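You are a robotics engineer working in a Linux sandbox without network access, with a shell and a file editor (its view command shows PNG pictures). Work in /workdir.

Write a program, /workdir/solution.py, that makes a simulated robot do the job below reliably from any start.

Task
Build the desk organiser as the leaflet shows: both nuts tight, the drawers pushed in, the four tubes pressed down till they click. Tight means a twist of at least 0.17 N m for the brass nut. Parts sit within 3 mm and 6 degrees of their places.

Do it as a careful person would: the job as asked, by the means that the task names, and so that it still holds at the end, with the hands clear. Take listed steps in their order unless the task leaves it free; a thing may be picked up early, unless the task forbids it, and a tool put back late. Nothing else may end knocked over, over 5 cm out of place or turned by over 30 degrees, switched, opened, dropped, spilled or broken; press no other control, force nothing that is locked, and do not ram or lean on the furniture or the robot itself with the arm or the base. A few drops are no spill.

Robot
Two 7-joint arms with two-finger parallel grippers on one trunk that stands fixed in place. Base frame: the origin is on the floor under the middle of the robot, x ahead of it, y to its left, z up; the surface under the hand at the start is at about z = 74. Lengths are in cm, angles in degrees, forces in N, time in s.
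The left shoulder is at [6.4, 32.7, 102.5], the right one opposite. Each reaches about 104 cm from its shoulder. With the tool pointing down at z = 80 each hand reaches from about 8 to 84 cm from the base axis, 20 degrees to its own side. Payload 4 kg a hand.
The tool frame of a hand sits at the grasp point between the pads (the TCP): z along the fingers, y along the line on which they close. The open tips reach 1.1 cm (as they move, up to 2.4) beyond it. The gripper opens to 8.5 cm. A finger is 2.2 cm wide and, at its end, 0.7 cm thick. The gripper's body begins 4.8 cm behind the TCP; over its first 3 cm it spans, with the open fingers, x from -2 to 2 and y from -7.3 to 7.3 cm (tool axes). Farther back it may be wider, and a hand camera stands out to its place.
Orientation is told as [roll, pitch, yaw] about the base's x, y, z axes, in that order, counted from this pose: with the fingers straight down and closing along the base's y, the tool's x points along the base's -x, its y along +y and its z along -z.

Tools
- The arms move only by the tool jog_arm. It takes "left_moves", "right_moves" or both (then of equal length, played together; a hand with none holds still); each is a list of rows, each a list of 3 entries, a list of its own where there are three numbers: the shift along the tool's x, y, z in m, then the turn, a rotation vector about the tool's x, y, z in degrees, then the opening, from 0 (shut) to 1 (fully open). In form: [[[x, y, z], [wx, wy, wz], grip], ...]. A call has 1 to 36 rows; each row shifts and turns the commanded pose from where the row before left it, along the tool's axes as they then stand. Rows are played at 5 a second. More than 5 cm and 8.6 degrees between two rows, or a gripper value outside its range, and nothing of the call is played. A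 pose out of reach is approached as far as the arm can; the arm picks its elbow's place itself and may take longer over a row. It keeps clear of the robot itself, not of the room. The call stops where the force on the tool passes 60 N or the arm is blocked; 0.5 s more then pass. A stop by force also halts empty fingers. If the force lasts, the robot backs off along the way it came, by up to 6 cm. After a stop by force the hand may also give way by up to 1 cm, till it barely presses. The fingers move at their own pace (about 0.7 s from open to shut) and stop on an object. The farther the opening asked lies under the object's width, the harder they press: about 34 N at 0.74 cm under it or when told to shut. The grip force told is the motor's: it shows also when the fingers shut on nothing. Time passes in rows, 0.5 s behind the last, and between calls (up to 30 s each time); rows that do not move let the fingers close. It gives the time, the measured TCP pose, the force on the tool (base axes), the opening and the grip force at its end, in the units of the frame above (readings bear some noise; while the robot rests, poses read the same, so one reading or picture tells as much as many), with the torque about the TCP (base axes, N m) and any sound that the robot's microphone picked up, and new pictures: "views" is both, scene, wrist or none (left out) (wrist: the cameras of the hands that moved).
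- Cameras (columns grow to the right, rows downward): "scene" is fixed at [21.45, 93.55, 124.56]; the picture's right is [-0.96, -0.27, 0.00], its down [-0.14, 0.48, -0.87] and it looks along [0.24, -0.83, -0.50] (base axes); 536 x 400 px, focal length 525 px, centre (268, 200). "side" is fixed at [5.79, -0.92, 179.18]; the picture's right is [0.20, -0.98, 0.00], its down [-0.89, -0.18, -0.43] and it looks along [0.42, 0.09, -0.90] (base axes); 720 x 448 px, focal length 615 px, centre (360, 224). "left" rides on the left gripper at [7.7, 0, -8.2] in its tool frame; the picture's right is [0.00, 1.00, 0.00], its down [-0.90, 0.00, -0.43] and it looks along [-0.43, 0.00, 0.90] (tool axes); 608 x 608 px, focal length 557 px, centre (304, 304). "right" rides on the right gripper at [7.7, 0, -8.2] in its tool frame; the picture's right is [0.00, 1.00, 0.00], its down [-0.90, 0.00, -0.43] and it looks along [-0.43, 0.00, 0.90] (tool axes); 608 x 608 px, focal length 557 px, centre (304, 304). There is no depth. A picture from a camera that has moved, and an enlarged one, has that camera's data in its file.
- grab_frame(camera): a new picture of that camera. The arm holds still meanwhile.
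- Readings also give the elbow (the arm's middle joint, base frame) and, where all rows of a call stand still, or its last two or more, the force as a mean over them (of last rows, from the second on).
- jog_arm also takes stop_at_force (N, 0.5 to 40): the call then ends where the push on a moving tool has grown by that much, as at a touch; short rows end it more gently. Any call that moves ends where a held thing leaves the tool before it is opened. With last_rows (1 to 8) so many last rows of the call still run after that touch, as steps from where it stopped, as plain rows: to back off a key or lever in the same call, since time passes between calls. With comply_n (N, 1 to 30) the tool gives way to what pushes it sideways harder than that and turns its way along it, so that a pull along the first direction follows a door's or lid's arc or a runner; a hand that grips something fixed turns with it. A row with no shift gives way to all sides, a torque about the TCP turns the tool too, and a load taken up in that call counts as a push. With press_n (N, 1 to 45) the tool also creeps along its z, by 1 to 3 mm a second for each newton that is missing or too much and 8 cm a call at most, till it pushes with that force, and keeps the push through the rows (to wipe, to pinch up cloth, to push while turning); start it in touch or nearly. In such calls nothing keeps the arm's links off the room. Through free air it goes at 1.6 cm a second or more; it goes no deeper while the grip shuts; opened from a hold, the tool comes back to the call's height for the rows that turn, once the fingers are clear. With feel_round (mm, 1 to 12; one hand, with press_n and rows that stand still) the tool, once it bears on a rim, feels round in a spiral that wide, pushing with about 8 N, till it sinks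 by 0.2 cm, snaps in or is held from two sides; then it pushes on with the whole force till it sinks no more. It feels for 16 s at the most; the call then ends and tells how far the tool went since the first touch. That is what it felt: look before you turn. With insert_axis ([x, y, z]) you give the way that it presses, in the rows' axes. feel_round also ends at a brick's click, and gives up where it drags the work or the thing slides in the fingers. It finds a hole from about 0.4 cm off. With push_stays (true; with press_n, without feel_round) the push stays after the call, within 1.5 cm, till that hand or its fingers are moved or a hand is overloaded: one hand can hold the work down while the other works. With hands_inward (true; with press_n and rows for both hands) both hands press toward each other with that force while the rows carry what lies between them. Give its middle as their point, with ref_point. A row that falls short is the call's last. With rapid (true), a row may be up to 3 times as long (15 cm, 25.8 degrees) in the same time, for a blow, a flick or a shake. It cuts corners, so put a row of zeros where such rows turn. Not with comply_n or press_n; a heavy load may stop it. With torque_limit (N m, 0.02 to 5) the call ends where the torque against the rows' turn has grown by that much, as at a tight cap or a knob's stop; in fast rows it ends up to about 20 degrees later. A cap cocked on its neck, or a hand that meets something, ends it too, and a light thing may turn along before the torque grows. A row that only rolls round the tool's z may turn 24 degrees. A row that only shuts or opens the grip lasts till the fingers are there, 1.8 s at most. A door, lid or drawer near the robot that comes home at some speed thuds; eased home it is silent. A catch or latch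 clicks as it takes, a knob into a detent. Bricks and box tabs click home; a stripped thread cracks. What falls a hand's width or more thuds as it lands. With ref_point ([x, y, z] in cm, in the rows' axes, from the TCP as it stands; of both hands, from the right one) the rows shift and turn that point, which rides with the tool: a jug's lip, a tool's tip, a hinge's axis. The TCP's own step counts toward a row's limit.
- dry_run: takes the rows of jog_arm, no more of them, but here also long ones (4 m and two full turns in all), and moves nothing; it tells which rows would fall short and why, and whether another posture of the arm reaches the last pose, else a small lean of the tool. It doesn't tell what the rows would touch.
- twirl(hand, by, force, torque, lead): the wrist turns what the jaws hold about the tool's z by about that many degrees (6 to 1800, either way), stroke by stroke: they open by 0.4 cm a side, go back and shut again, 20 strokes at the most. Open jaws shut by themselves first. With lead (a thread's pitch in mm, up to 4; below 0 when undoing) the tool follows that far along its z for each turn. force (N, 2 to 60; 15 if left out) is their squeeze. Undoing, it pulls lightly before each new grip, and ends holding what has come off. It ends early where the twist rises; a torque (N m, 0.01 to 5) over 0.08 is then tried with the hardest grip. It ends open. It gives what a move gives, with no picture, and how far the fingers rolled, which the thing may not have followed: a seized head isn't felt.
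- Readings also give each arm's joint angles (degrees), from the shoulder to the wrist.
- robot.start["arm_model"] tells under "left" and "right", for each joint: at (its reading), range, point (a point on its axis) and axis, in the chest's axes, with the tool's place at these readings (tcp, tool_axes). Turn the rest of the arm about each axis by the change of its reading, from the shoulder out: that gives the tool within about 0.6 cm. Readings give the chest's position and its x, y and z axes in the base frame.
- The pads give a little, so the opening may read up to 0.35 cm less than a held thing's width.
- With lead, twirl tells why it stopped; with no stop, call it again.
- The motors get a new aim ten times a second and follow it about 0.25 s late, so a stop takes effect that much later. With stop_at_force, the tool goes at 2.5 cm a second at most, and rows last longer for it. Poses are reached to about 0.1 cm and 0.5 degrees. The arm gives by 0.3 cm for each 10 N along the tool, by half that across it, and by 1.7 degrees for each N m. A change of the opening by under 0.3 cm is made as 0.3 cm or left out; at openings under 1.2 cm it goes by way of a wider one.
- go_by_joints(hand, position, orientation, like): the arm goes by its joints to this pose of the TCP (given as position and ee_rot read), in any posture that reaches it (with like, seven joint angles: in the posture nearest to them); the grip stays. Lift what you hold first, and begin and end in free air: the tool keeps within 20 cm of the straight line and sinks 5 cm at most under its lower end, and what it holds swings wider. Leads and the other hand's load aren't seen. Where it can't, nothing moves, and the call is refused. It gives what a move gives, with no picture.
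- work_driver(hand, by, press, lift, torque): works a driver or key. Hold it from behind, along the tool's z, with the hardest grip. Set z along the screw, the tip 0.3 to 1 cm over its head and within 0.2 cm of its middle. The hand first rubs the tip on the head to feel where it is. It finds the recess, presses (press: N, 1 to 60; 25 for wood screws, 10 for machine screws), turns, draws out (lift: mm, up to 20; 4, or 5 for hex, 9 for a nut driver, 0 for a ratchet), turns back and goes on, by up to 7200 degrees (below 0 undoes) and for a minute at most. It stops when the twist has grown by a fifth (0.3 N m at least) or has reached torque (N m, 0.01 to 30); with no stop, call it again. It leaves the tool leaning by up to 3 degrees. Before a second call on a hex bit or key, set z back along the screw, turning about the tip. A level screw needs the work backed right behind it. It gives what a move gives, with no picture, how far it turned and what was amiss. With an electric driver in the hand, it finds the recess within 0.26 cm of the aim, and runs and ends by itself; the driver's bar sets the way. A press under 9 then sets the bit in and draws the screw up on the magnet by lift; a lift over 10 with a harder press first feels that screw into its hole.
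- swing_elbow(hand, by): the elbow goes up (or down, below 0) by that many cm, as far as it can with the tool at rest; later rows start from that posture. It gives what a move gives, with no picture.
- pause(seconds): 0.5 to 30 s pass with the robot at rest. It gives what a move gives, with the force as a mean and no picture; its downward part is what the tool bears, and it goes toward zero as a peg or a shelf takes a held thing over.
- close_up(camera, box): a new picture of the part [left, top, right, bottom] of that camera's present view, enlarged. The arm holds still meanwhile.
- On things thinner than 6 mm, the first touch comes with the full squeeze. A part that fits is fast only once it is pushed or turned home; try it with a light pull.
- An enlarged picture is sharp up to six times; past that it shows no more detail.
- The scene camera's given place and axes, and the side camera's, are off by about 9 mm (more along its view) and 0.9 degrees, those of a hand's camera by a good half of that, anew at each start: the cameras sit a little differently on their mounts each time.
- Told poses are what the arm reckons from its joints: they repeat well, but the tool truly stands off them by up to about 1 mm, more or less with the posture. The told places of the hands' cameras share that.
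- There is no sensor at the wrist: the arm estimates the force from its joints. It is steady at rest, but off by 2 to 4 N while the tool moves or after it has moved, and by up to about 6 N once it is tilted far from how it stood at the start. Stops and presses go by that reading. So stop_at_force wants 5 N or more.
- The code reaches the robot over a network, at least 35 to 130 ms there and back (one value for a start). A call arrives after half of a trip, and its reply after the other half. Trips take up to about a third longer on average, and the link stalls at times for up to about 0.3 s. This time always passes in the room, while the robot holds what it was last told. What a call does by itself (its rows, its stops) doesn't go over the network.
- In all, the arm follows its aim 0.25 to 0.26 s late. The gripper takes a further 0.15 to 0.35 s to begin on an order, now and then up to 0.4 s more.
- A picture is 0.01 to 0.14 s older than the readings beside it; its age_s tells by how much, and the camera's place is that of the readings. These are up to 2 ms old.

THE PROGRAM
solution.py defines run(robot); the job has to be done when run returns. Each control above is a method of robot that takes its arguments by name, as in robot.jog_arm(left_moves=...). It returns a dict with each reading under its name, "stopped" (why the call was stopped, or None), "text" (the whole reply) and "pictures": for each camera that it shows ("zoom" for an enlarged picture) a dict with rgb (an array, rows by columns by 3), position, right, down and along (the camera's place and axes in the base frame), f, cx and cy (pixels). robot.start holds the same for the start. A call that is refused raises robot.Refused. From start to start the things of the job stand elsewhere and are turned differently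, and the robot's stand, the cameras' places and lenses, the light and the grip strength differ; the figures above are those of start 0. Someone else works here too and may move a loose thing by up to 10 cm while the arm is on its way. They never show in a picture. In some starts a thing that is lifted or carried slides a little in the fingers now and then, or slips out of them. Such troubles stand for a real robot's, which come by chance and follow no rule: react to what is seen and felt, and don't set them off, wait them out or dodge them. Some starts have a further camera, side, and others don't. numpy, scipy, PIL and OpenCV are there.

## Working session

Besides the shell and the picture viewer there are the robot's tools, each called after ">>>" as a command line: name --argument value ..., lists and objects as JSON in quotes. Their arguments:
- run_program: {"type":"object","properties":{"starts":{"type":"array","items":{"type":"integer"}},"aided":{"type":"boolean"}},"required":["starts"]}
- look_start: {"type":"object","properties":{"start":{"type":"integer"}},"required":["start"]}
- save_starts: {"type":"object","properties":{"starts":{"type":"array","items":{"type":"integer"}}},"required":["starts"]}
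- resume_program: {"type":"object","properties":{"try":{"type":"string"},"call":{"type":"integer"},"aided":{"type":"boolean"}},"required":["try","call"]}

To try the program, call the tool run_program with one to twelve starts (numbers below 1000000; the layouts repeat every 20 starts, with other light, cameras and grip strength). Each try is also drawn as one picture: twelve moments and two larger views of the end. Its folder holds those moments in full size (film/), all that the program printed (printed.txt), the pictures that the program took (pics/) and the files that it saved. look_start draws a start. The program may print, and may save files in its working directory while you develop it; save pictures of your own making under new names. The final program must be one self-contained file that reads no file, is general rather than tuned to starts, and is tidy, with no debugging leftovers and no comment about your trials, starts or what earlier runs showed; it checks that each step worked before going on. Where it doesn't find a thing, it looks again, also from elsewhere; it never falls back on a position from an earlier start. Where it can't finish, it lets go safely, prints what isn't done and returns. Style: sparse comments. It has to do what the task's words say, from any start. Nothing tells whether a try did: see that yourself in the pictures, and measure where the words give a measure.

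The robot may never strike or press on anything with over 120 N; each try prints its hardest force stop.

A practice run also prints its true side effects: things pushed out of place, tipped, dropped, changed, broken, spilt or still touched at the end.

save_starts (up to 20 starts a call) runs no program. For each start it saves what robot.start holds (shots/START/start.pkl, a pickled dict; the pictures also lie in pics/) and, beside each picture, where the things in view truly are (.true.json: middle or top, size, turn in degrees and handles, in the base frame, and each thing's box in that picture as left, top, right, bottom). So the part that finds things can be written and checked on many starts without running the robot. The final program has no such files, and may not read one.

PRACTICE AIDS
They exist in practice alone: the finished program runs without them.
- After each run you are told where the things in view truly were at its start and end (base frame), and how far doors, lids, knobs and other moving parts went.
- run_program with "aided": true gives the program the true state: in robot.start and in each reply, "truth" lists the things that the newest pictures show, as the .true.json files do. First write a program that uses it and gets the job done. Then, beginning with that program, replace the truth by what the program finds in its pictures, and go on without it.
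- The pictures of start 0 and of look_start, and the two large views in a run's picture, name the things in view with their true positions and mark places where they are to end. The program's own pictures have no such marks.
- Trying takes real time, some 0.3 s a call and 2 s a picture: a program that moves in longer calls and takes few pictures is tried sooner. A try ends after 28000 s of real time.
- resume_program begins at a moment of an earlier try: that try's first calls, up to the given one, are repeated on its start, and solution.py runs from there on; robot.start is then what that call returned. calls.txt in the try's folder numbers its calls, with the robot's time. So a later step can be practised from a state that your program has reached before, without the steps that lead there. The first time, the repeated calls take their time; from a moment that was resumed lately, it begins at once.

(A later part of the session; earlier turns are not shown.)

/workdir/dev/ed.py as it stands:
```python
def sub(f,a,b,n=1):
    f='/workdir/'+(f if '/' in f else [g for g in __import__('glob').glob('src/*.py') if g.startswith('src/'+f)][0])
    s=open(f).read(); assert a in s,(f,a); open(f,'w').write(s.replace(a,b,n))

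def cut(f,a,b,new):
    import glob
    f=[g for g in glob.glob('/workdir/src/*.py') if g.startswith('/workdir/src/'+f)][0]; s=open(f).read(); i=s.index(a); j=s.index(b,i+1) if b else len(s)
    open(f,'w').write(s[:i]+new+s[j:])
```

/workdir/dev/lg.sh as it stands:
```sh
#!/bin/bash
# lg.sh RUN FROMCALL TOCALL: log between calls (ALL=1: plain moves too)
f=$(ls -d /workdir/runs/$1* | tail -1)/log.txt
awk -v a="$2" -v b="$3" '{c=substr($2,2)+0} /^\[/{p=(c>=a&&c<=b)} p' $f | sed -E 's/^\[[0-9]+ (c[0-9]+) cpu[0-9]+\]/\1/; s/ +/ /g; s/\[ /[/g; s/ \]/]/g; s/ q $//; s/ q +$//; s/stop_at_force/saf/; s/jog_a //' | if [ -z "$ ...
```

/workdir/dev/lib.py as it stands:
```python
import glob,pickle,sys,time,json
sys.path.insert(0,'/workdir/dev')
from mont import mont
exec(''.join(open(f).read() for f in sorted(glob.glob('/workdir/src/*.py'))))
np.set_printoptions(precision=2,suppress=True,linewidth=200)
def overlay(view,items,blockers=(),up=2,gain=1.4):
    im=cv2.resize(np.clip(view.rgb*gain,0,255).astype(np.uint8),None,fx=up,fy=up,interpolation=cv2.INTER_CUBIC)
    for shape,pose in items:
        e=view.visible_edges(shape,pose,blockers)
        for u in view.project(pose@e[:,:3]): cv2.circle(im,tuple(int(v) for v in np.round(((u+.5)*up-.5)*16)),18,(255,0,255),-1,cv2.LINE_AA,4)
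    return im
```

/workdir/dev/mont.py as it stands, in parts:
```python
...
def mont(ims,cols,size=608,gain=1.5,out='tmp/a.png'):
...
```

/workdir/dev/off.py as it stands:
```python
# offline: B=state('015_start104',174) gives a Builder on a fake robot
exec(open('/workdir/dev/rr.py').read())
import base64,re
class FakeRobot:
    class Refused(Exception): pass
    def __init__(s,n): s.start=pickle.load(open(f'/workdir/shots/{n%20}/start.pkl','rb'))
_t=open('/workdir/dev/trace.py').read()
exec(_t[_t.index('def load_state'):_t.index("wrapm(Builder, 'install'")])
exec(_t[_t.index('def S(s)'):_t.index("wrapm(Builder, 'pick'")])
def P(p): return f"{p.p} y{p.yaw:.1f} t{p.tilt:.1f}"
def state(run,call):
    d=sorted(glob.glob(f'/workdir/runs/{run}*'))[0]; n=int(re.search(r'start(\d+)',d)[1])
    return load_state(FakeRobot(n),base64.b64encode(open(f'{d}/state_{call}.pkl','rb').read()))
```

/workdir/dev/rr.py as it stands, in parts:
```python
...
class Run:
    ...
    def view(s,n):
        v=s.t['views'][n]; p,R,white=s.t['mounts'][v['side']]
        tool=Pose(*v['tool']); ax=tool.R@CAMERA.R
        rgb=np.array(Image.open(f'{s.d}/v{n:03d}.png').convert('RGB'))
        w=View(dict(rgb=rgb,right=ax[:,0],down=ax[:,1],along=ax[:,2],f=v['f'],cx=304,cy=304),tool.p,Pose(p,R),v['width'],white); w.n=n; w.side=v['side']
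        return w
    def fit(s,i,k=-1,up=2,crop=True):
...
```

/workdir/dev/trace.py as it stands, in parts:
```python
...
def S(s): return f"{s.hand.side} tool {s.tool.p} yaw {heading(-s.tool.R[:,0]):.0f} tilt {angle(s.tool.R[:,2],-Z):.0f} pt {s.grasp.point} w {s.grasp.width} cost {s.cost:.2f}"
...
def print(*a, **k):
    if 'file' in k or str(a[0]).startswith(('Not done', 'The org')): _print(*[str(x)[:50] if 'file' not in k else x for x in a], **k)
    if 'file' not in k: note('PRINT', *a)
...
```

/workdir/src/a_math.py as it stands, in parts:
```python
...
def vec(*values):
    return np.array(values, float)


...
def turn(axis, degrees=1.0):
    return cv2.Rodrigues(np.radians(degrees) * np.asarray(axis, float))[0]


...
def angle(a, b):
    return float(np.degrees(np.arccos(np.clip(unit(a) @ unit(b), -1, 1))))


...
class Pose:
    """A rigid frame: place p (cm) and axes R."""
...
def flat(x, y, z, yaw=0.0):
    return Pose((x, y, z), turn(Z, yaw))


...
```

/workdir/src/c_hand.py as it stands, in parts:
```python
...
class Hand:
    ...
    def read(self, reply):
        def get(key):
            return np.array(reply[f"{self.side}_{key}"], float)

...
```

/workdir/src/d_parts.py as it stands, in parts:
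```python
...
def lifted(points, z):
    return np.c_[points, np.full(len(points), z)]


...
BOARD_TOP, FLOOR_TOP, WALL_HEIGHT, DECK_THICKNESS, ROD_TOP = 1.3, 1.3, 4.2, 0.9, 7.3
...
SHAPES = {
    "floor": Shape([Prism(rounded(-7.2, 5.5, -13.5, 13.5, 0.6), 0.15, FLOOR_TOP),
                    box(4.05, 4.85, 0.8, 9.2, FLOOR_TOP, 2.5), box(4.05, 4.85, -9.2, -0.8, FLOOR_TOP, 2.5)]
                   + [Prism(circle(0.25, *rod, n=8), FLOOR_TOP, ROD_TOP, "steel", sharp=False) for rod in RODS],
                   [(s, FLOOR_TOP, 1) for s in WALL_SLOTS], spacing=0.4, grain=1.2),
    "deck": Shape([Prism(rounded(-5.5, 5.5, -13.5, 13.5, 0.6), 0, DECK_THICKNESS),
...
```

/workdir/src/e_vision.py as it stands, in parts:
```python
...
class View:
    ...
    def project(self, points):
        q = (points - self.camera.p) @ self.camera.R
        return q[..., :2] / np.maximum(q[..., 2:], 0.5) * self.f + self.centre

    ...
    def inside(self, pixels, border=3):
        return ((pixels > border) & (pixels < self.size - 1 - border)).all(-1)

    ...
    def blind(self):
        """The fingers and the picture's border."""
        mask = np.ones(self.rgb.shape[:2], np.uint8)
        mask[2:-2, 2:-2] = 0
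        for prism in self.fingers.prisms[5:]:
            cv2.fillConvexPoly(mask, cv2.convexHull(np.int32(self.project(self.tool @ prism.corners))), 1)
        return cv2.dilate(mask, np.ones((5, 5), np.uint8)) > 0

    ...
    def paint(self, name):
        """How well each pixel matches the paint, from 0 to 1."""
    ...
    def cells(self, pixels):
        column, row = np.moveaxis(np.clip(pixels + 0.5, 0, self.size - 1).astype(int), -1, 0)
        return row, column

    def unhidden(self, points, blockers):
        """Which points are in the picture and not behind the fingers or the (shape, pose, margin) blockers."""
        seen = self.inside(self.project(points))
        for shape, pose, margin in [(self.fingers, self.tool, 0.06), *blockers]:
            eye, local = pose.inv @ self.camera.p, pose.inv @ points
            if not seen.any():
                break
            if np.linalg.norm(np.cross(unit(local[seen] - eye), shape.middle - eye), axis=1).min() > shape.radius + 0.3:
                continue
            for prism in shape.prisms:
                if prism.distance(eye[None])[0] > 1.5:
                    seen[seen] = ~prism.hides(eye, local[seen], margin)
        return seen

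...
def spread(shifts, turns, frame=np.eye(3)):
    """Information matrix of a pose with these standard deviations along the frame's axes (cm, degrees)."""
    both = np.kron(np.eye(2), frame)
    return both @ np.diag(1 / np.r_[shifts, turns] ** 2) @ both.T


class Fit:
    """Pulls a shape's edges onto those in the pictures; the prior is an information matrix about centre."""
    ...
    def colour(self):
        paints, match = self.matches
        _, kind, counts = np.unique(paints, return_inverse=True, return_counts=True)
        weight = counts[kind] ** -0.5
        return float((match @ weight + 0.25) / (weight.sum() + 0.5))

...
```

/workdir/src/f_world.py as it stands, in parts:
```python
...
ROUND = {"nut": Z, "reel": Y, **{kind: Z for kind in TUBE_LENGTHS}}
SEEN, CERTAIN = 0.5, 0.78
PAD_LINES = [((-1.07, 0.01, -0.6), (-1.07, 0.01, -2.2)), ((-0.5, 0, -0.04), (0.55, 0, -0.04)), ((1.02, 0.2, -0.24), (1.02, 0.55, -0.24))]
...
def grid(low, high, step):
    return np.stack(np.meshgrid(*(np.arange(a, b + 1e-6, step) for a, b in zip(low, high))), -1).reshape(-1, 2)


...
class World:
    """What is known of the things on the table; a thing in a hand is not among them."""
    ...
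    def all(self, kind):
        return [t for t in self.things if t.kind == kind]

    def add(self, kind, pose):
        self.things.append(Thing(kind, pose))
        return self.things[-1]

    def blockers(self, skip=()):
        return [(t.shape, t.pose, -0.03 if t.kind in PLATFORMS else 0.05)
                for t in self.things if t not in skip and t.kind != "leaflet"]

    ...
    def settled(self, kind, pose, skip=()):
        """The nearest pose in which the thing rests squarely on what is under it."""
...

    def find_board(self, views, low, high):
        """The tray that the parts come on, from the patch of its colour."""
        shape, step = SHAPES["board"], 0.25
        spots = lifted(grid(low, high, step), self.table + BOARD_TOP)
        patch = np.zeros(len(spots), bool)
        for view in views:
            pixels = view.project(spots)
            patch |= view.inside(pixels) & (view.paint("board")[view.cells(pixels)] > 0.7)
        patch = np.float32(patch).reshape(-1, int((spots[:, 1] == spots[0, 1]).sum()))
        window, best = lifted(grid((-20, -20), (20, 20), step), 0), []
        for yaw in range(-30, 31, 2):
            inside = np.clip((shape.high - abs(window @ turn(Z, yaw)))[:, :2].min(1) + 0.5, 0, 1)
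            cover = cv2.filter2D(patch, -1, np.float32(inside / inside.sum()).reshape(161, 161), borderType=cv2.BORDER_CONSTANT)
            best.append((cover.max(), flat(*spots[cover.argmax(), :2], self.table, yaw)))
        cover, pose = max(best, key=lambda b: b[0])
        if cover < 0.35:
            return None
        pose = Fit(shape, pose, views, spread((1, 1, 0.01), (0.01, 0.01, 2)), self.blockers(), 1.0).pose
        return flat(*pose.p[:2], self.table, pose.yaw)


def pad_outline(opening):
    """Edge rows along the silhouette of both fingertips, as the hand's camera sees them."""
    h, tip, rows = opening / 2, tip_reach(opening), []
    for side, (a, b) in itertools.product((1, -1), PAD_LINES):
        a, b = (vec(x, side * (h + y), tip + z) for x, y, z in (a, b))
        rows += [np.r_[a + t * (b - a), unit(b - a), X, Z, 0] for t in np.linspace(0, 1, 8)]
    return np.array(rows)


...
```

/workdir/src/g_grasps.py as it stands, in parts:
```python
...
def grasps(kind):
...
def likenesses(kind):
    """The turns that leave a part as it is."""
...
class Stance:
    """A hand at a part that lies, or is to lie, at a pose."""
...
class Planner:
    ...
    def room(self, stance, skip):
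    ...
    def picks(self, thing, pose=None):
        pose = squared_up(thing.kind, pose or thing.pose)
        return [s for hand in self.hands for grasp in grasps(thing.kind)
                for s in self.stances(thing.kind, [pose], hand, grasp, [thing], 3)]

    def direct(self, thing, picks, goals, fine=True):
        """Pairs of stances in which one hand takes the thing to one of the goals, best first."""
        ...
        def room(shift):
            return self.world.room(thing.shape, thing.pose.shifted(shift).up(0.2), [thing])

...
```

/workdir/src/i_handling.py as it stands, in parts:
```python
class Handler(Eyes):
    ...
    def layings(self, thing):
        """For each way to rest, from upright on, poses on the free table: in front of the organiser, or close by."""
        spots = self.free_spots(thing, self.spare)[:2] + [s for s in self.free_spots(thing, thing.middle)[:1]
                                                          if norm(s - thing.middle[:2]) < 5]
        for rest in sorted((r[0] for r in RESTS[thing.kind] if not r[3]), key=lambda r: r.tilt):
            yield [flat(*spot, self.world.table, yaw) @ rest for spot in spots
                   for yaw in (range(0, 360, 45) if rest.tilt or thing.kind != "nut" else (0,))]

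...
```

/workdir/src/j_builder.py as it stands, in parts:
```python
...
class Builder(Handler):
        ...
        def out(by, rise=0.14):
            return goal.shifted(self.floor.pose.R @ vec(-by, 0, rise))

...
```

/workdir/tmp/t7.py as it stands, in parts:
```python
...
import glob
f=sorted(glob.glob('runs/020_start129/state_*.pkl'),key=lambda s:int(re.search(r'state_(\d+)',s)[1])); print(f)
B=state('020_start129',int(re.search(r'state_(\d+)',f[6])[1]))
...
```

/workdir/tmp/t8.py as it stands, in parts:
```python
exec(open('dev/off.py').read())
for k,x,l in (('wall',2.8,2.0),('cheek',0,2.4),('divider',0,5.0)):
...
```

```bash
cd /workdir && W=190 dev/lg.sh 023_start1000 811 945 | grep -v "^c[0-9]* ! l [0-9]* {'saf': 14}" | head -70
```

```text
c811 PRINT divider: the divider slipped out of the fingers
c812 ! pause l 0 {'seconds': 0.5} [57.07 2.65 94.84] [0.1 -0.2 -0.7] F [0.8 -0.7 -0.3] w 0.0 28.1 q [5 64 -83 59 -116 -97 -63] 
c813 ! pause r 0 {'seconds': 0.5} [26.03 -55.94 106.08] [-0.1 0. -0.6] F [0.9 0.8 0.4] w 1.59 0.1 q [58 5 116 106 176 -76 58] 
c820 go_by l 0 [38.5 28.1 107.98] [0.6 12. -49.7] F [-0.1 -2.1 -0.8] w 8.53 0.1 q [-38 29 -84 90 -150 -99 3] 
c823 FIT 191 find divider [146, 147] [57.18 4.92 80.24] y-1.0 t8.3 q0.51 s0.52 c0.92 n292 
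c823 PICK divider left tool [56.97 3.94 87.21] yaw -3 tilt 15 pt [0. 0. 5.4] w 0.6 cost 2.42
c827 FIT 192 refit divider [148] [57.32 5.1 79.9] y179.4 t9.2 q0.53 s0.74 c0.66 n147 d[-0.15 -0.13 -0.35 -0.89 -0.17 0.35]
c827 FIT 193 refit divider [148] [57.32 5.1 79.9] y179.4 t9.2 q0.53 s0.74 c0.66 n147 d[-0.15 -0.13 -0.35 -0.89 -0.17 0.35]
c827 FIT 194 find divider [148] [59.43 5.23 80.07] y-0.9 t10.5 q0.66 s0.77 c0.80 n146 
c829 FIT 195 refit divider [148, 149] [57.51 5.23 79.76] y179.5 t10.0 q0.58 s0.75 c0.70 n291 d[-0.2 -0.11 -0.15 -0.84 0.24 0.12]
c829 FIT 196 find divider [149] [59.56 5.3 80.02] y-2.0 t12.1 q0.56 s0.68 c0.76 n144 
c831 ! l 6 {'saf': 8} [57.31 4.02 86.69] [10.3 -12.8 -3.2] F [-1.1 1. 0.2] w 2.43 0.0
c833 PLACE left tool [56.57 2.66 87.45] yaw -1 tilt 15 pt [0. 0. 5.4] w 0.6 cost 1.27
c836 FIT 197 held divider [150] [56.91 2.62 83.25] y179.1 t0.1 q0.74 s0.76 c0.95 n162 d[0.02 -0.02 -0.02 0.1 -0.02 -0.14]
c836 in tool [0.35 0.03 2.09] [0.09 0.24 0.08] [0.76, 0.75, 0.74, 0.77, 0.71]
c836 FIT 198 base organiser [150] [57.09 10.75 74.] y-0.8 t0.0 q0.79 s0.96 c0.75 n757 d[-0.01 -0.1 -0.02 -0.01 -0.02 -0.13]
c836 goal [56.76 2.52 87.91]
c840 go_by r 0 [41.11 -20.14 107.95] [-0.1 -29.9 79.4] F [-0.8 1.9 -0.8] w 8.48 0.0 q [-47 6 -47 104 -27 69 -91] 
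c843 FIT 199 base organiser [151] [57.09 10.67 74.] y-0.8 t0.0 q0.76 s0.82 c0.85 n421 d[0. -0.09 0.01 0.02 0.03 -0.]
c843 PRINT divider: the divider is not made out in the fingers
c844 ! pause l 0 {'seconds': 0.5} [56.72 2.48 89.93] [0. -15.2 -0.7] F [0.7 0. -1.2] w 0.59 33.2 q [9 47 -51 83 -127 -62 -70] 
c845 ! pause r 0 {'seconds': 0.5} [53.6 -15.17 99.01] [0.3 -30. 79.] F [-2. 3.8 1.3] w 8.48 0.0 q [-24 30 -42 93 -10 52 -107] 
c846 PLACE left tool [56.54 2.56 87.43] yaw -1 tilt 15 pt [0. 0. 5.4] w 0.6 cost 1.27
c851 FIT 200 held divider [152] [56.98 2.51 83.16] y179.0 t0.1 q0.65 s0.67 c0.93 n162 d[-0. 0. -0.01 0.05 0.13 -0.06]
c851 in tool [0.36 0.04 2.1] [0.09 0.13 0.1] [0.67, 0.69, 0.69, 0.68, 0.7]
c851 FIT 201 base organiser [152] [57.11 10.73 73.98] y-0.8 t0.0 q0.81 s0.93 c0.79 n746 d[0.02 -0.02 -0.02 0.01 0. 0.01]
c851 goal [56.8 2.49 87.9]
c855 FIT 202 base organiser [153] [57.08 10.7 74.] y-0.8 t0.0 q0.71 s0.81 c0.80 n422 d[-0.03 -0.03 0.03 0.01 0.03 -0.01]
c855 PRINT divider: the divider is not made out in the fingers
c856 ! pause l 0 {'seconds': 0.5} [56.81 2.5 89.88] [0. -15.2 -0.8] F [1.2 -0.6 1.] w 0.59 33.7 q [9 47 -50 83 -127 -61 -70] 
c857 ! pause r 0 {'seconds': 0.5} [53.59 -15.17 99.03] [-0.2 -29.9 79.3] F [-1.4 2.8 -0.1] w 8.48 0.0 q [-24 30 -42 94 -10 51 -107] 
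c858 PLACE left tool [56.56 2.53 87.41] yaw -1 tilt 15 pt [0. 0. 5.4] w 0.6 cost 1.27
c863 FIT 203 held divider [154] [57.05 2.5 83.1] y179.1 t0.3 q0.74 s0.76 c0.93 n162 d[-0.03 0.01 -0. 0.06 0.28 -0.01]
c863 in tool [0.37 0.04 2.1] [0.1 -0.05 0.07] [0.76, 0.76, 0.7, 0.77, 0.81]
c863 FIT 204 base organiser [154] [57.13 10.75 73.98] y-0.8 t0.0 q0.81 s0.96 c0.76 n742 d[0.02 0.02 -0. 0. -0. -0.01]
c863 goal [56.83 2.51 87.9]
c867 FIT 205 base organiser [155] [57.09 10.7 74.] y-0.8 t0.0 q0.70 s0.82 c0.77 n423 d[-0.04 -0.05 0.03 0.01 0.03 -0.02]
c867 PRINT divider: the divider is not made out in the fingers
c868 ! pause l 0 {'seconds': 0.5} [56.83 2.45 89.94] [0. -15.2 -0.7] F [-0.3 1.6 -1.8] w 0.59 33.1 q [9 47 -50 82 -127 -62 -70] 
c869 ! pause r 0 {'seconds': 0.5} [53.55 -15.18 98.99] [0.3 -30.2 79.] F [-0.5 3.4 -0.4] w 8.48 0.0 q [-25 30 -42 94 -10 52 -107] 
c870 PLACE left tool [56.58 2.56 87.41] yaw -1 tilt 15 pt [0. 0. 5.4] w 0.6 cost 1.27
c875 FIT 206 held divider [156] [57.04 2.64 83.13] y179.0 t0.4 q0.76 s0.78 c0.93 n161 d[-0.02 0.01 -0. 0.09 0.24 -0.07]
c875 in tool [0.37 0.04 2.1] [0.12 -0.24 0.06] [0.78, 0.79, 0.8, 0.8, 0.78]
c875 FIT 207 base organiser [156] [57.11 10.75 73.99] y-0.8 t0.0 q0.76 s0.94 c0.73 n769 d[-0.02 0.01 0.02 -0.01 -0. -0.01]
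c875 goal [56.82 2.52 87.92]
c879 FIT 208 base organiser [157] [57.09 10.69 74.01] y-0.8 t0.0 q0.75 s0.85 c0.80 n422 d[-0.03 -0.06 0.01 0.02 0.03 0.03]
c879 FIT 209 SLID divider [157] [56.92 2.55 81.05] y179.1 t0.6 q0.37 s0.55 c0.62 n205 d[0.02 -0. -1.33 -0.01 0.81 -0.]
c879 in tool [0.8 0.04 3.36] [0.11 -1.06 0.07] [0.31, 0.55, 0.47, 0.44, 0.43]
c884 FIT 210 base organiser [158] [57.14 10.75 74.] y-0.9 t0.0 q0.87 s0.92 c0.85 n1066 d[0.02 -0. 0.01 0.02 0.01 -0.03]
c884 FIT 211 fit divider [158] [56.99 2.58 80.45] y-0.7 t0.5 q0.80 s0.81 c0.95 n215 d[-0.03 0.02 0.05 0.4 0.23 0.16]
c884 off divider [-0.03 0.02 0.05] [0.4 0.23 0.16]
c884 === JOB reel
c884 PICK reel left tool [44.65 34.51 78.24] yaw 84 tilt 0 pt [0. 0. 0.] w 4.8 cost 0.40
c890 FIT 212 refit reel [159] [44.64 34.51 76.9] y174.2 t0.0 q0.68 s0.93 c0.68 n130 d[0.01 -0.01 0.02 -0.31 -0. 0.19]
c892 FIT 213 refit reel [159, 160] [44.64 34.52 76.89] y174.4 t0.0 q0.68 s0.93 c0.67 n258 d[0. -0. -0.01 -0. 0. 0.15]
c894 ! l 6 {'saf': 8} [44.62 34.52 78.31] [0.1 0. 84.4] F [1.4 -2.3 -0.8] w 6.21 0.0
c896 PLACE left tool [57.07 6.55 84.86] yaw 89 tilt 0 pt [0. 0. 0.] w 4.8 cost 1.80
c898 HARNESS drop reel 13 of 15 [57.01 6.52 88.64]
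c899 PRINT reel: the reel slipped out of the fingers
c900 ! pause l 0 {'seconds': 0.5} [57.01 6.51 88.66] [-0.2 -0.1 88.9] F [0.3 -0.7 0.6] w 0.0 24.9 q [11 48 -34 71 -153 -69 -135] 
c901 ! pause r 0 {'seconds': 0.5} [25.95 -55.94 105.96] [0. 0.1 79.3] F [0.7 1. -1.4] w 8.48 0.1 q [-71 0 -22 104 0 76 -52] 
c909 FIT 214 find reel [161, 162] [57.03 6.51 83.45] y-0.5 t1.9 q0.91 s0.93 c0.92 n230 
c909 PICK reel left tool [57.03 6.49 84.81] yaw 90 tilt 1 pt [0. 0. 0.] w 4.8 cost 2.08
c913 FIT 215 refit reel [163] [57.02 6.51 83.47] y179.4 t0.7 q0.68 s0.90 c0.70 n118 d[0.01 -0.01 0.03 0.09 -0. -0.12]
c915 FIT 216 refit reel [163, 164] [57.04 6.5 83.48] y179.3 t0.3 q0.69 s0.91 c0.70 n220 d[-0.01 0.01 0.01 0.37 -0. -0.11]
c917 ! l 6 {'saf': 8} [57.03 6.46 84.82] [-0.1 -0.3 89.6] F [0.3 -0.1 -1.7] w 6.24 0.0
c919 PLACE left tool [57.07 6.55 84.86] yaw 89 tilt 0 pt [0. 0. 0.] w 4.8 cost 1.80
c922 FIT 217 held reel [165] [57.06 6.5 87.18] y179.0 t0.5 q0.63 s0.93 c0.63 n128 d[-0. 0. -0.02 0.48 -0.01 -0.29]
c922 in tool [-0.03 -0. 1.4] [-0. 0.35 0.17] [0.93, 0.93, 0.93, 0.75, 0.61]
c922 FIT 218 base organiser [165] [57.09 10.74 73.99] y-0.8 t0.0 q0.56 s0.65 c0.78 n557 d[-0.04 -0.01 -0.02 0.01 -0.02 0.04]
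```

```bash
cd /workdir && cat > tmp/t9.py <<'EOF'
exec(open('dev/rr.py').read())
R=Run('023_start1000')
mont([R.fit(191,0,1,False),R.fit(195,1,1,False),R.fit(209,0,1,False),R.fit(211,0,1,False)],2,500)
EOF
python tmp/t9.py
```

```text
(no output)
```

View /workdir/tmp/a.png

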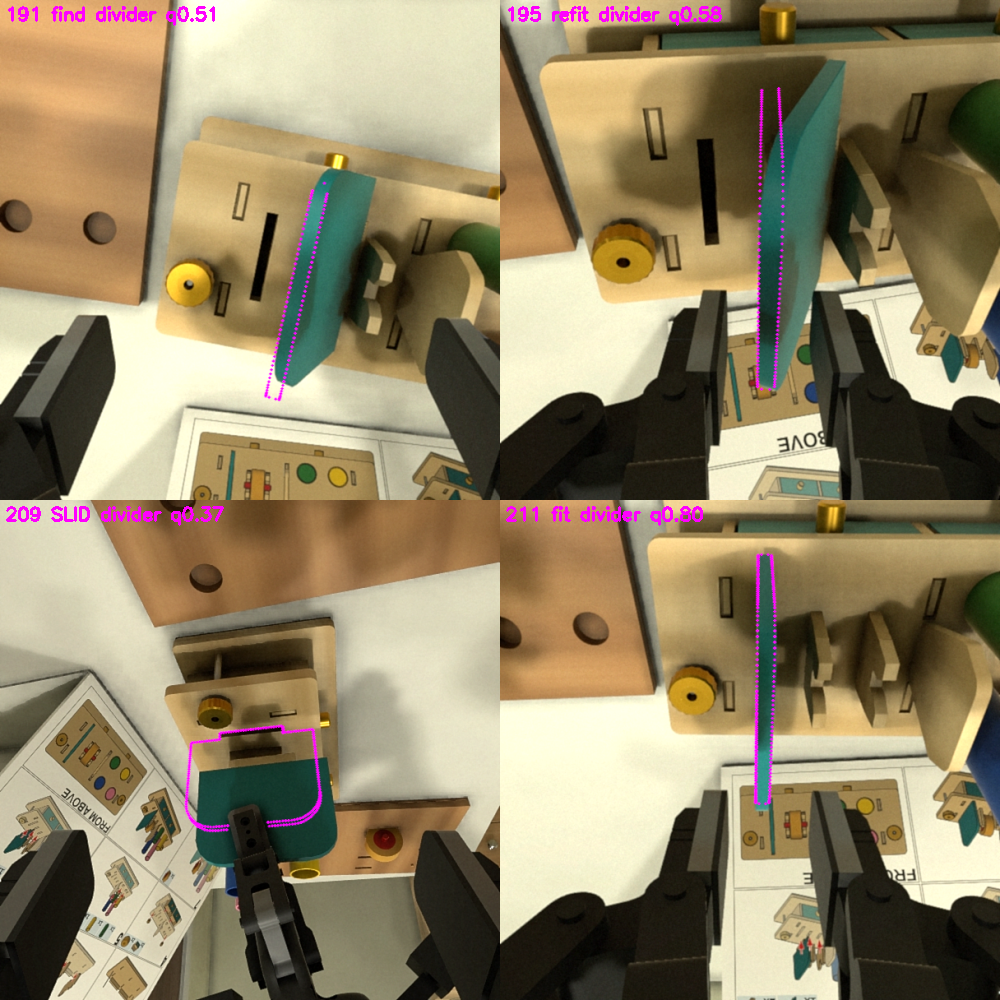

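```bash
cd /workdir && python - <<'EOF'
import json,glob
for n in (3,8,17):
    f=sorted(glob.glob(f'shots/{n}/pics/*.true.json'))
    seen=set()
    for g in f:
        d=json.load(open(g))
        for t in (d if isinstance(d,list) else d.get('things',d)):
            if isinstance(t,dict) and t.get('name') not in seen and not any(k in t.get('name','') for k in ('wall','tube','nut','cheek','drawer','reel','divider','deck')): seen.add(t.get('name')); print(n,{k:v for k,v in t.items() if k!='box'})
EOF
grep -E "FIT.* (blue|green)" runs/023_start1003/log.txt | sed -E 's/ +/ /g' | cut -c1-130 | sed -n 3,16p
cat > tmp/t9.py <<'EOF'
exec(open('dev/rr.py').read())
R=Run('023_start1003')
ix=[i for i,f in enumerate(R.t['fits']) if f['kind'] in('blue',) and f['tag']=='find']; print(ix)
ig=[i for i,f in enumerate(R.t['fits']) if f['kind'] in('green',) and f['tag']=='find']; print(ig)
mont([R.fit(ix[1],0,1,False),R.fit(ix[1],1,1,False),R.fit(ig[1],0,1,False),R.fit(ig[1],1,1,False)],2,500)
EOF
python tmp/t9.py
```

```text
3 {'name': 'organiser floor', 'centre': [60.6, 1.0, 77.6], 'size': [27.0, 12.7, 7.3], 'yaw': -90.0, 'tilt': 0, 'foot_top_z': [74.0, 81.3]}
8 {'name': 'organiser floor', 'centre': [66.4, 12.4, 77.6], 'size': [27.0, 12.7, 7.3], 'yaw': -89.0, 'tilt': 0, 'foot_top_z': [74.0, 81.3]}
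17 {'name': 'organiser floor', 'centre': [50.7, -4.0, 77.6], 'size': [27.0, 12.7, 7.3], 'yaw': -90.0, 'tilt': 0, 'foot_top_z': [74.0, 81.3]}
[1119 c386 cpu89] FIT 107 refit green [67] [ 64.27 -36.15 75.28] y165.0 t0.0 q0.86 s0.96 c0.83 n151 d[ 0.08 -0.03 -0.05 -0.03 -0.1
[1121 c388 cpu89] FIT 108 refit green [67, 68] [ 64.28 -36.15 75.28] y165.0 t0.0 q0.90 s0.93 c0.88 n301 d[-0.01 0. 0. 0.01 0.01 -0
[1147 c406 cpu93] FIT 109 find green [69, 70] [60.77 -9.65 86.08] y-0.0 t178.9 q0.84 s0.96 c0.92 n27 
[1191 c433 cpu98] FIT 117 refit blue [75] [ 62.24 -19.5 75.27] y-165.0 t0.0 q0.95 s0.97 c0.96 n175 d[ 0.11 0.01 0.01 0.04 -0.16 0.
[1192 c435 cpu98] FIT 118 refit blue [75, 76] [ 62.31 -19.47 75.28] y-165.0 t0.0 q0.78 s0.79 c0.97 n349 d[-0.08 -0.02 0.01 0. -0.0
[1192 c435 cpu98] FIT 119 find blue [76] [ 62.31 -19.47 75.28] y-0.0 t0.1 q0.96 s0.98 c0.96 n176 
[1219 c453 cpu102] FIT 120 find blue [77, 78] [70.5 2.74 75.55] y178.9 t90.9 q0.90 s0.91 c0.97 n242 
[1400 c555 cpu132] FIT 140 find blue [94, 95, 96, 97] [70.65 2.63 75.53] y-123.2 t90.1 q0.68 s0.70 c0.90 n130 
[1461 c573 cpu157] FIT 145 find blue [94, 95, 96, 97, 98, 99, 100] [70.65 2.63 75.53] y-123.2 t90.1 q0.68 s0.70 c0.90 n130 
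[1512 c584 cpu166] FIT 146 find green [101, 102] [60.77 -9.17 81.15] y-0.0 t0.2 q0.88 s0.92 c0.88 n277 
[1524 c590 cpu167] FIT 147 refit green [103] [60.75 -9.18 81.2 ] y15.0 t0.0 q0.91 s0.98 c0.85 n152 d[-0.02 -0.01 0.06 -0.05 0.19 -
[1526 c592 cpu168] FIT 148 refit green [103, 104] [60.75 -9.19 81.2 ] y15.0 t0.0 q0.67 s0.70 c0.88 n303 d[-0. -0.01 -0. 0. -0. 0. 
[1526 c592 cpu168] FIT 149 refit green [104] [60.77 -9.24 81.2 ] y15.0 t0.0 q0.92 s0.96 c0.88 n152 d[ 0. -0.07 -0. 0.01 -0.01 0. ]
[1535 c599 cpu168] FIT 150 held green [105] [59.01 3.88 83.22] y89.7 t0.3 q0.81 s0.88 c0.86 n122 d[ 0.03 -0.01 -0.03 -0.17 -0.08 -
[11, 119, 120, 140, 145, 156]
[13, 109, 146]Traceback (most recent call last):
  File "/workdir/tmp/t9.py", line 5, in <module>
    mont([R.fit(ix[1],0,1,False),R.fit(ix[1],1,1,False),R.fit(ig[1],0,1,False),R.fit(ig[1],1,1,False)],2,500)
                                 ~~~~~^^^^^^^^^^^^^^^^^
  File "<string>", line 15, in fit
IndexError: list index out of range
```

View /workdir/tmp/a.png

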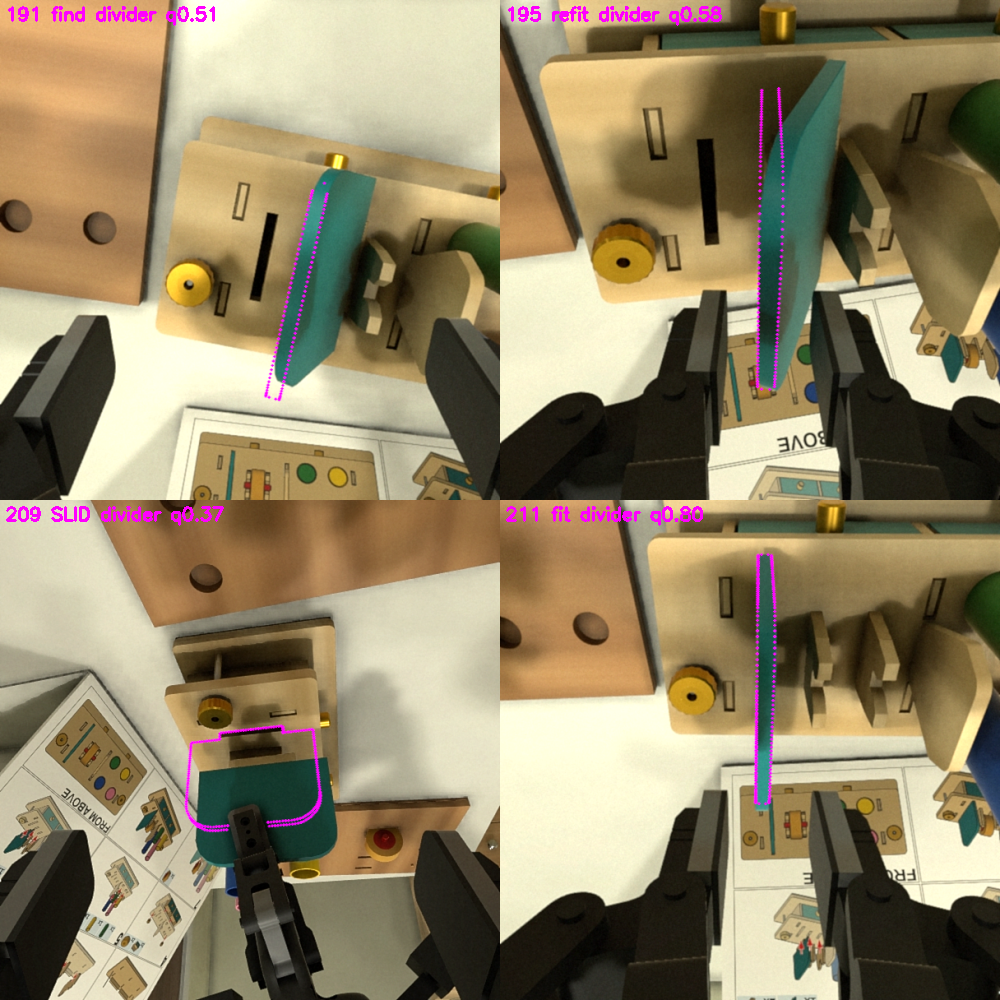

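```bash
cd /workdir && cat > tmp/t9.py <<'EOF'
exec(open('dev/rr.py').read())
R=Run('023_start1003')
f=np.array(Image.open(sorted(glob.glob('runs/023_start1003/film/*'))[-1]).convert('RGB'))
mont([R.fit(120,0,1,False),R.fit(120,1,1,False),R.fit(109,0,1,False),('end',f)],2,500)
EOF
python tmp/t9.py; ls runs/023_start1003/film | tail -4
```

```text
08_912s.png
09_1254s.png
10_1398s.png
11_1594s.png
```

View /workdir/tmp/a.png

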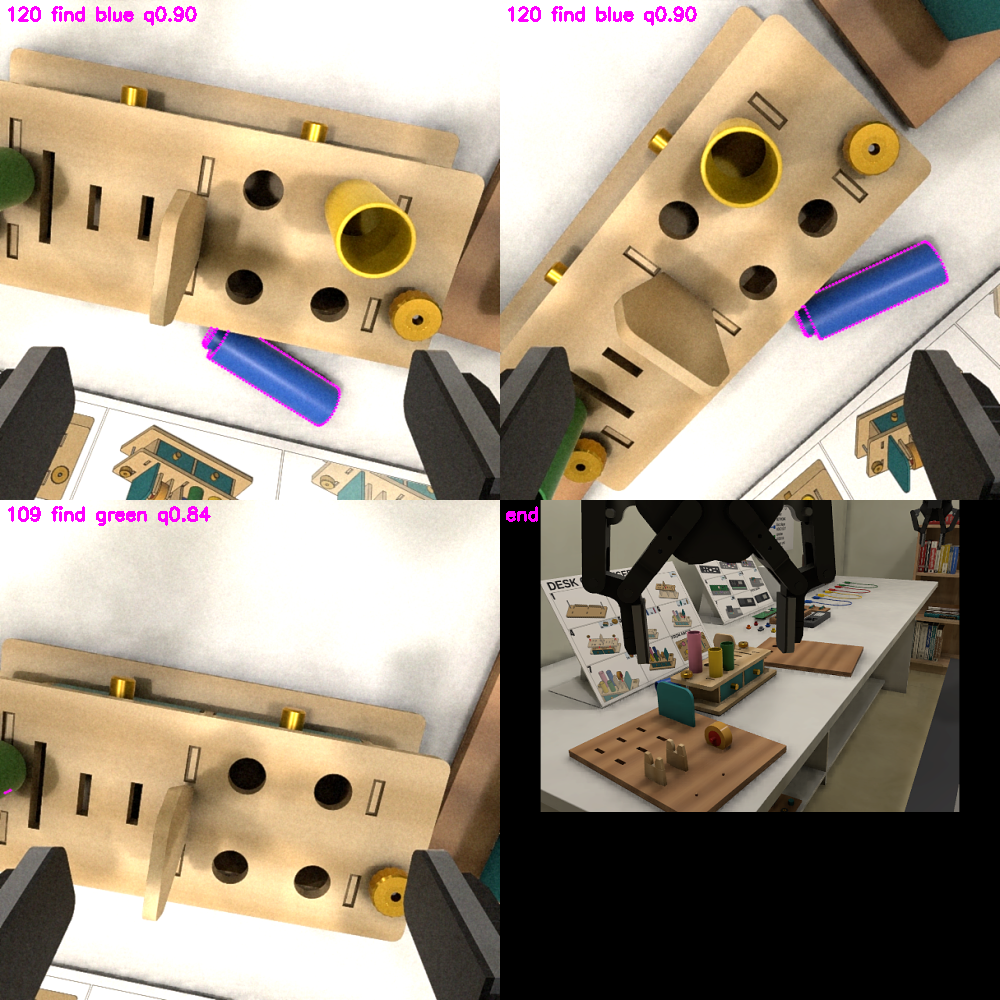

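```bash
cd /workdir && cat > tmp/t9.py <<'EOF'
exec(open('dev/off.py').read())
ims=[]
for d in sorted(glob.glob('runs/02[123]_*'))[:16]:
    R=Run(d); st=sorted(glob.glob(d+'/state_*.pkl'),key=lambda f:int(re.findall(r'_(\d+)\.pkl',f)[0]))[0]
    s=pickle.load(open(st,'rb')); fl=[Pose(*p) for k,p,_ in s['things'] if k=='floor'][0]
    xs,ys=np.meshgrid(np.arange(30,-5,-0.25),np.arange(45,-45,-0.25),indexing='ij')
    P3=np.stack([xs+fl.p[0],ys+fl.p[1],0*xs+74],-1); acc=[]
    for n in range(0,14):
        v=R.view(n); u=np.float32(v.project(P3)); ok=v.inside(u)&~v.blind[v.cells(u)]
        im=cv2.remap(v.rgb,u[...,0],u[...,1],cv2.INTER_LINEAR).astype(float)*150/v.white[1]; im[~ok]=np.nan; acc.append(im)
    import warnings; warnings.simplefilter('ignore')
    im=np.clip(np.nan_to_num(np.nanmedian(acc,0)),0,255).astype(np.uint8).copy()
    for x in (10,15,20): im[int((30-x)*4),::6]=(255,0,255)
    cv2.putText(im,f"{d[-3:]} {fl.p[0]:.0f},{fl.p[1]:.0f} y{fl.yaw:.0f}",(2,134),0,0.45,(255,0,255),1)
    ims.append(im)
ims+= [0*ims[0]]*(-len(ims)%3)
Image.fromarray(np.vstack([np.hstack(ims[i:i+3]) for i in range(0,len(ims),3)])).save('tmp/a.png')
EOF
python tmp/t9.py
```

```text
(no output)
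```

View /workdir/tmp/a.png

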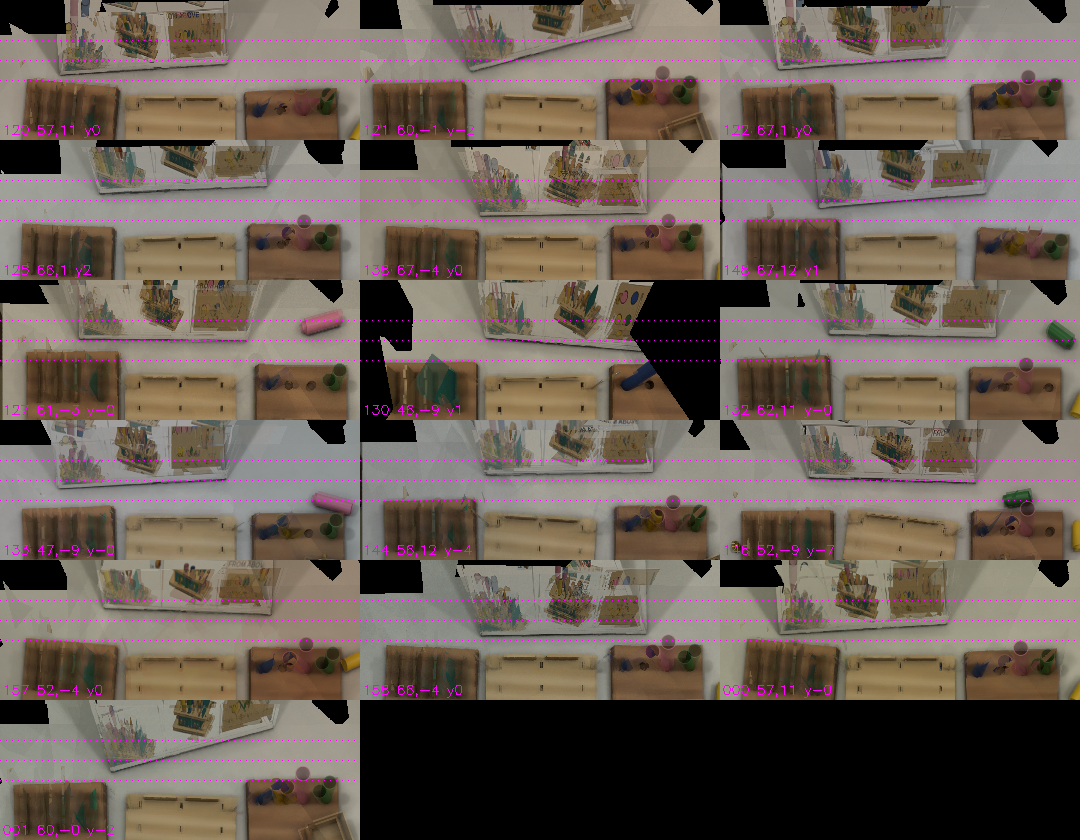

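```bash
cd /workdir && cat > tmp/e1.py <<'EOF'
exec(open('dev/ed.py').read())
cut('f', '    def find_board(', 'def pad_outline', '''    def best_cover(self, spots, marks, half):
        """The oblong of this half size that holds most of the marks on a fine grid: their share, and its pose."""
        marks = np.float32(marks).reshape(-1, int((spots[:, 1] == spots[0, 1]).sum()))
        window, best = lifted(grid((-22, -22), (22, 22), FINE), 0), []
        for yaw in range(-30, 31, 2):
            inside = np.clip((half - abs(window @ turn(Z, yaw))[:, :2]).min(1) + 0.5, 0, 1)
            kernel = np.float32(inside / inside.sum()).reshape(round(44 / FINE) + 1, -1)
            cover = cv2.filter2D(marks, -1, kernel, borderType=cv2.BORDER_CONSTANT)
            best.append((cover.max(), flat(*spots[cover.argmax(), :2], self.table, yaw)))
        return max(best, key=lambda b: b[0])

    def find_board(self, views, low, high):
        """The tray that the parts come on, from the patch of its colour."""
        shape, spots = SHAPES["board"], lifted(grid(low, high, FINE), self.table + BOARD_TOP)
        patch = np.any([view.sample(view.paint("board") > 0.7, spots) > 0 for view in views], axis=0)
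        cover, pose = self.best_cover(spots, patch, shape.high[:2])
        if cover < 0.35:
            return None
        pose = Fit(shape, pose, views, spread((1, 1, 0.01), (0.01, 0.01, 2)), self.blockers(), 1.0).pose
        return flat(*pose.p[:2], self.table, pose.yaw)

    def find_leaflet(self, views, low, high):
        """The standing leaflet, from the dark line at its foot."""
        spots, disc = lifted(grid(low, high, FINE), self.table), np.ones((9, 9), np.uint8)
        lines = [cv2.morphologyEx(np.log(view.smooth[..., 1]), cv2.MORPH_BLACKHAT, disc) > 0.12 for view in views]
        marks = np.array([view.sample(cv2.dilate(np.uint8(line), disc[:5, :5]), spots) for view, line in zip(views, lines)])
        cover, pose = self.best_cover(spots, (marks > 0).sum(0) / ((marks >= 0).sum(0) + 0.5), vec(0, 21))
        return (pose, cover) if cover > 0.0 else None


''')
sub('f', "SEEN, CERTAIN = 0.5, 0.78", "SEEN, CERTAIN, FINE = 0.5, 0.78, 0.25")
sub('e', '''    def unhidden(self''', '''    def sample(self, image, points):
        """The image's values where the points show, and -1 for those out of sight."""
        pixels = self.project(points)
        return np.where(self.inside(pixels) & ~self.blind[self.cells(pixels)], np.float32(image[self.cells(pixels)]), -1)

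    def unhidden(self''')
EOF
python tmp/e1.py; cat > tmp/t9.py <<'EOF'
exec(open('dev/off.py').read())
for d in sorted(glob.glob('runs/02[123]_*')):
    R=Run(d); st=sorted(glob.glob(d+'/state_*.pkl'),key=lambda f:int(re.findall(r'_(\d+)\.pkl',f)[0]))[0]
    s=pickle.load(open(st,'rb')); fl=[Pose(*p) for k,p,_ in s['things'] if k=='floor'][0]
    w=World(); c=int(re.findall(r'_(\d+)\.pkl',st)[0]); vs=[R.view(n) for n,v in enumerate(R.t['views']) if v['call']<=c]
    sv=[f['views'] for f in R.t['fits'] if f['kind']=='divider'][0]; out=[]
    for V in ([v for v in vs if v.n in sv],[v for v in vs if 0<v.n<sv[0]],vs[1:]):
        pose,cov=w.find_leaflet(V,fl.p[:2]+(8,-45),fl.p[:2]+(28,45)); out.append(f'{(pose.p-fl.p)[:2]} y{pose.yaw:.0f} {cov:.2f}')
    print(d[-4:],' | '.join(out))
EOF
python tmp/t9.py
```

```text
t120 [12.5   9.25] y4 0.63 | [12.75  6.75] y4 0.71 | [12.5  9.5] y4 0.85
t121 [17.5  -3.25] y16 0.57 | [17.75 -3.25] y16 0.80 | [17.5 -3. ] y14 0.83
t122 [14.    9.75] y4 0.69 | [14.5   5.75] y4 0.73 | [14. 10.] y4 0.85
t125 [17.25 -0.5 ] y2 0.64 | [17.5   0.25] y2 0.80 | [17.5 -0.5] y2 0.85
t138 [11.25 -6.25] y2 0.65 | [11.25 -5.25] y0 0.81 | [11.25 -5.5 ] y0 0.86
t148 [14.5  0. ] y4 0.67 | [14.75 -0.25] y4 0.85 | [14.75 -0.5 ] y4 0.86
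t127 [14.75  4.75] y-2 0.63 | [15.   3.5] y0 0.78 | [15.    4.25] y0 0.83
t130 [13.5 -7.5] y-4 0.64 | [13.75 -6.25] y-6 0.80 | [13.75 -6.75] y-6 0.84
t132 [15.75 -3.25] y0 0.62 | [16.   -2.75] y0 0.81 | [16. -3.] y0 0.86
t133 [14.    9.25] y4 0.65 | [14.   8.5] y4 0.72 | [14.    9.25] y4 0.83
t144 [16.5 -7.5] y2 0.61 | [16.75 -6.5 ] y0 0.71 | [16.75 -7.25] y0 0.83
t146 [14.75  2.  ] y-2 0.63 | [15.   2.5] y-2 0.83 | [15.    2.25] y-2 0.86
t157 [17.   -1.75] y-2 0.62 | [17.25 -1.25] y-2 0.81 | [17.   -1.75] y-2 0.87
t158 [11.25 -5.75] y0 0.67 | [11.25 -5.25] y0 0.81 | [11.25 -5.5 ] y0 0.86
1000 [12.5  9.5] y4 0.63 | [12.75  7.5 ] y4 0.77 | [12.75  9.  ] y4 0.86
1001 [17.5  -3.25] y16 0.62 | [17.5 -3. ] y16 0.82 | [17.5  -3.25] y16 0.87
1003 [16.75  1.25] y-2 0.62 | [17.  1.] y-2 0.82 | [16.75  1.  ] y-2 0.86
1017 [17.   -1.75] y-2 0.65 | [17.25 -0.75] y-2 0.81 | [17. -2.] y-2 0.87
```

```bash
cd /workdir && cat > tmp/t8.py <<'EOF'
exec(open('dev/off.py').read())
B=state('023_start1017',237)
t=[t for t in B.world.all('nut') if not t.seat][0]; job=B.jobs[5]
print(P(t.pose),[P(b.pose) for b in B.world.all('board')],B.spare)
ps=B.planner.picks(t); [print('  ',S(s),angle(s.grasp.tool.R[:,2],-Z).round()) for s in sorted(ps,key=lambda s:s.cost)]
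for goals in B.layings(t):
    pairs=[pair for goal in goals for pair in B.planner.direct(t,ps,[goal],fine=False)[:2]]
    print(P(goals[0]),len(goals),len(pairs))
for g in grasps('nut'):
    if angle(g.tool.R[:,2],-Z)>100:
        for goal in list(B.layings(t))[1][:1]:
            print(angle(g.tool.R[:,2],-Z).round(),[(round(angle((goal@l@g.tool).R[:,2],-Z)),round(B.planner.room(Stance(B.left,g,goal@l,0),[t]),2)) for l in likenesses('nut') if angle((goal@l@g.tool).R[:,2],-Z)<62])
t.pose=B.world.settled('nut',t.pose); print(P(t.pose)); ps=B.planner.picks(t); [print('  ',S(s),angle(s.grasp.tool.R[:,2],-Z).round()) for s in sorted(ps,key=lambda s:s.cost)]
EOF
python tmp/t8.py; grep -l "" runs/*start1[13]7/log.txt; python dev/sm.py 020_start1[13]7 -v 2>/dev/null | grep nut | cut -c1-600
```

```text
[43.42 39.2  75.41] y0.0 t173.8 ['[45.36 24.   73.98] y-4.6 t0.0', '[ 44.02 -32.31  73.98] y-0.0 t0.0'] [35.02 -3.96 74.01]
runs/016_start117/log.txt
runs/017_start137/log.txtTraceback (most recent call last):
  File "/workdir/tmp/t8.py", line 5, in <module>
    ps=B.planner.picks(t); [print('  ',S(s),angle(s.grasp.tool.R[:,2],-Z).round()) for s in sorted(ps,key=lambda s:s.cost)]
                                            ^^^^^^^^^^^^^^^^^^^^^^^^^^^^^^^^^^^
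AttributeError: 'float' object has no attribute 'round'
```

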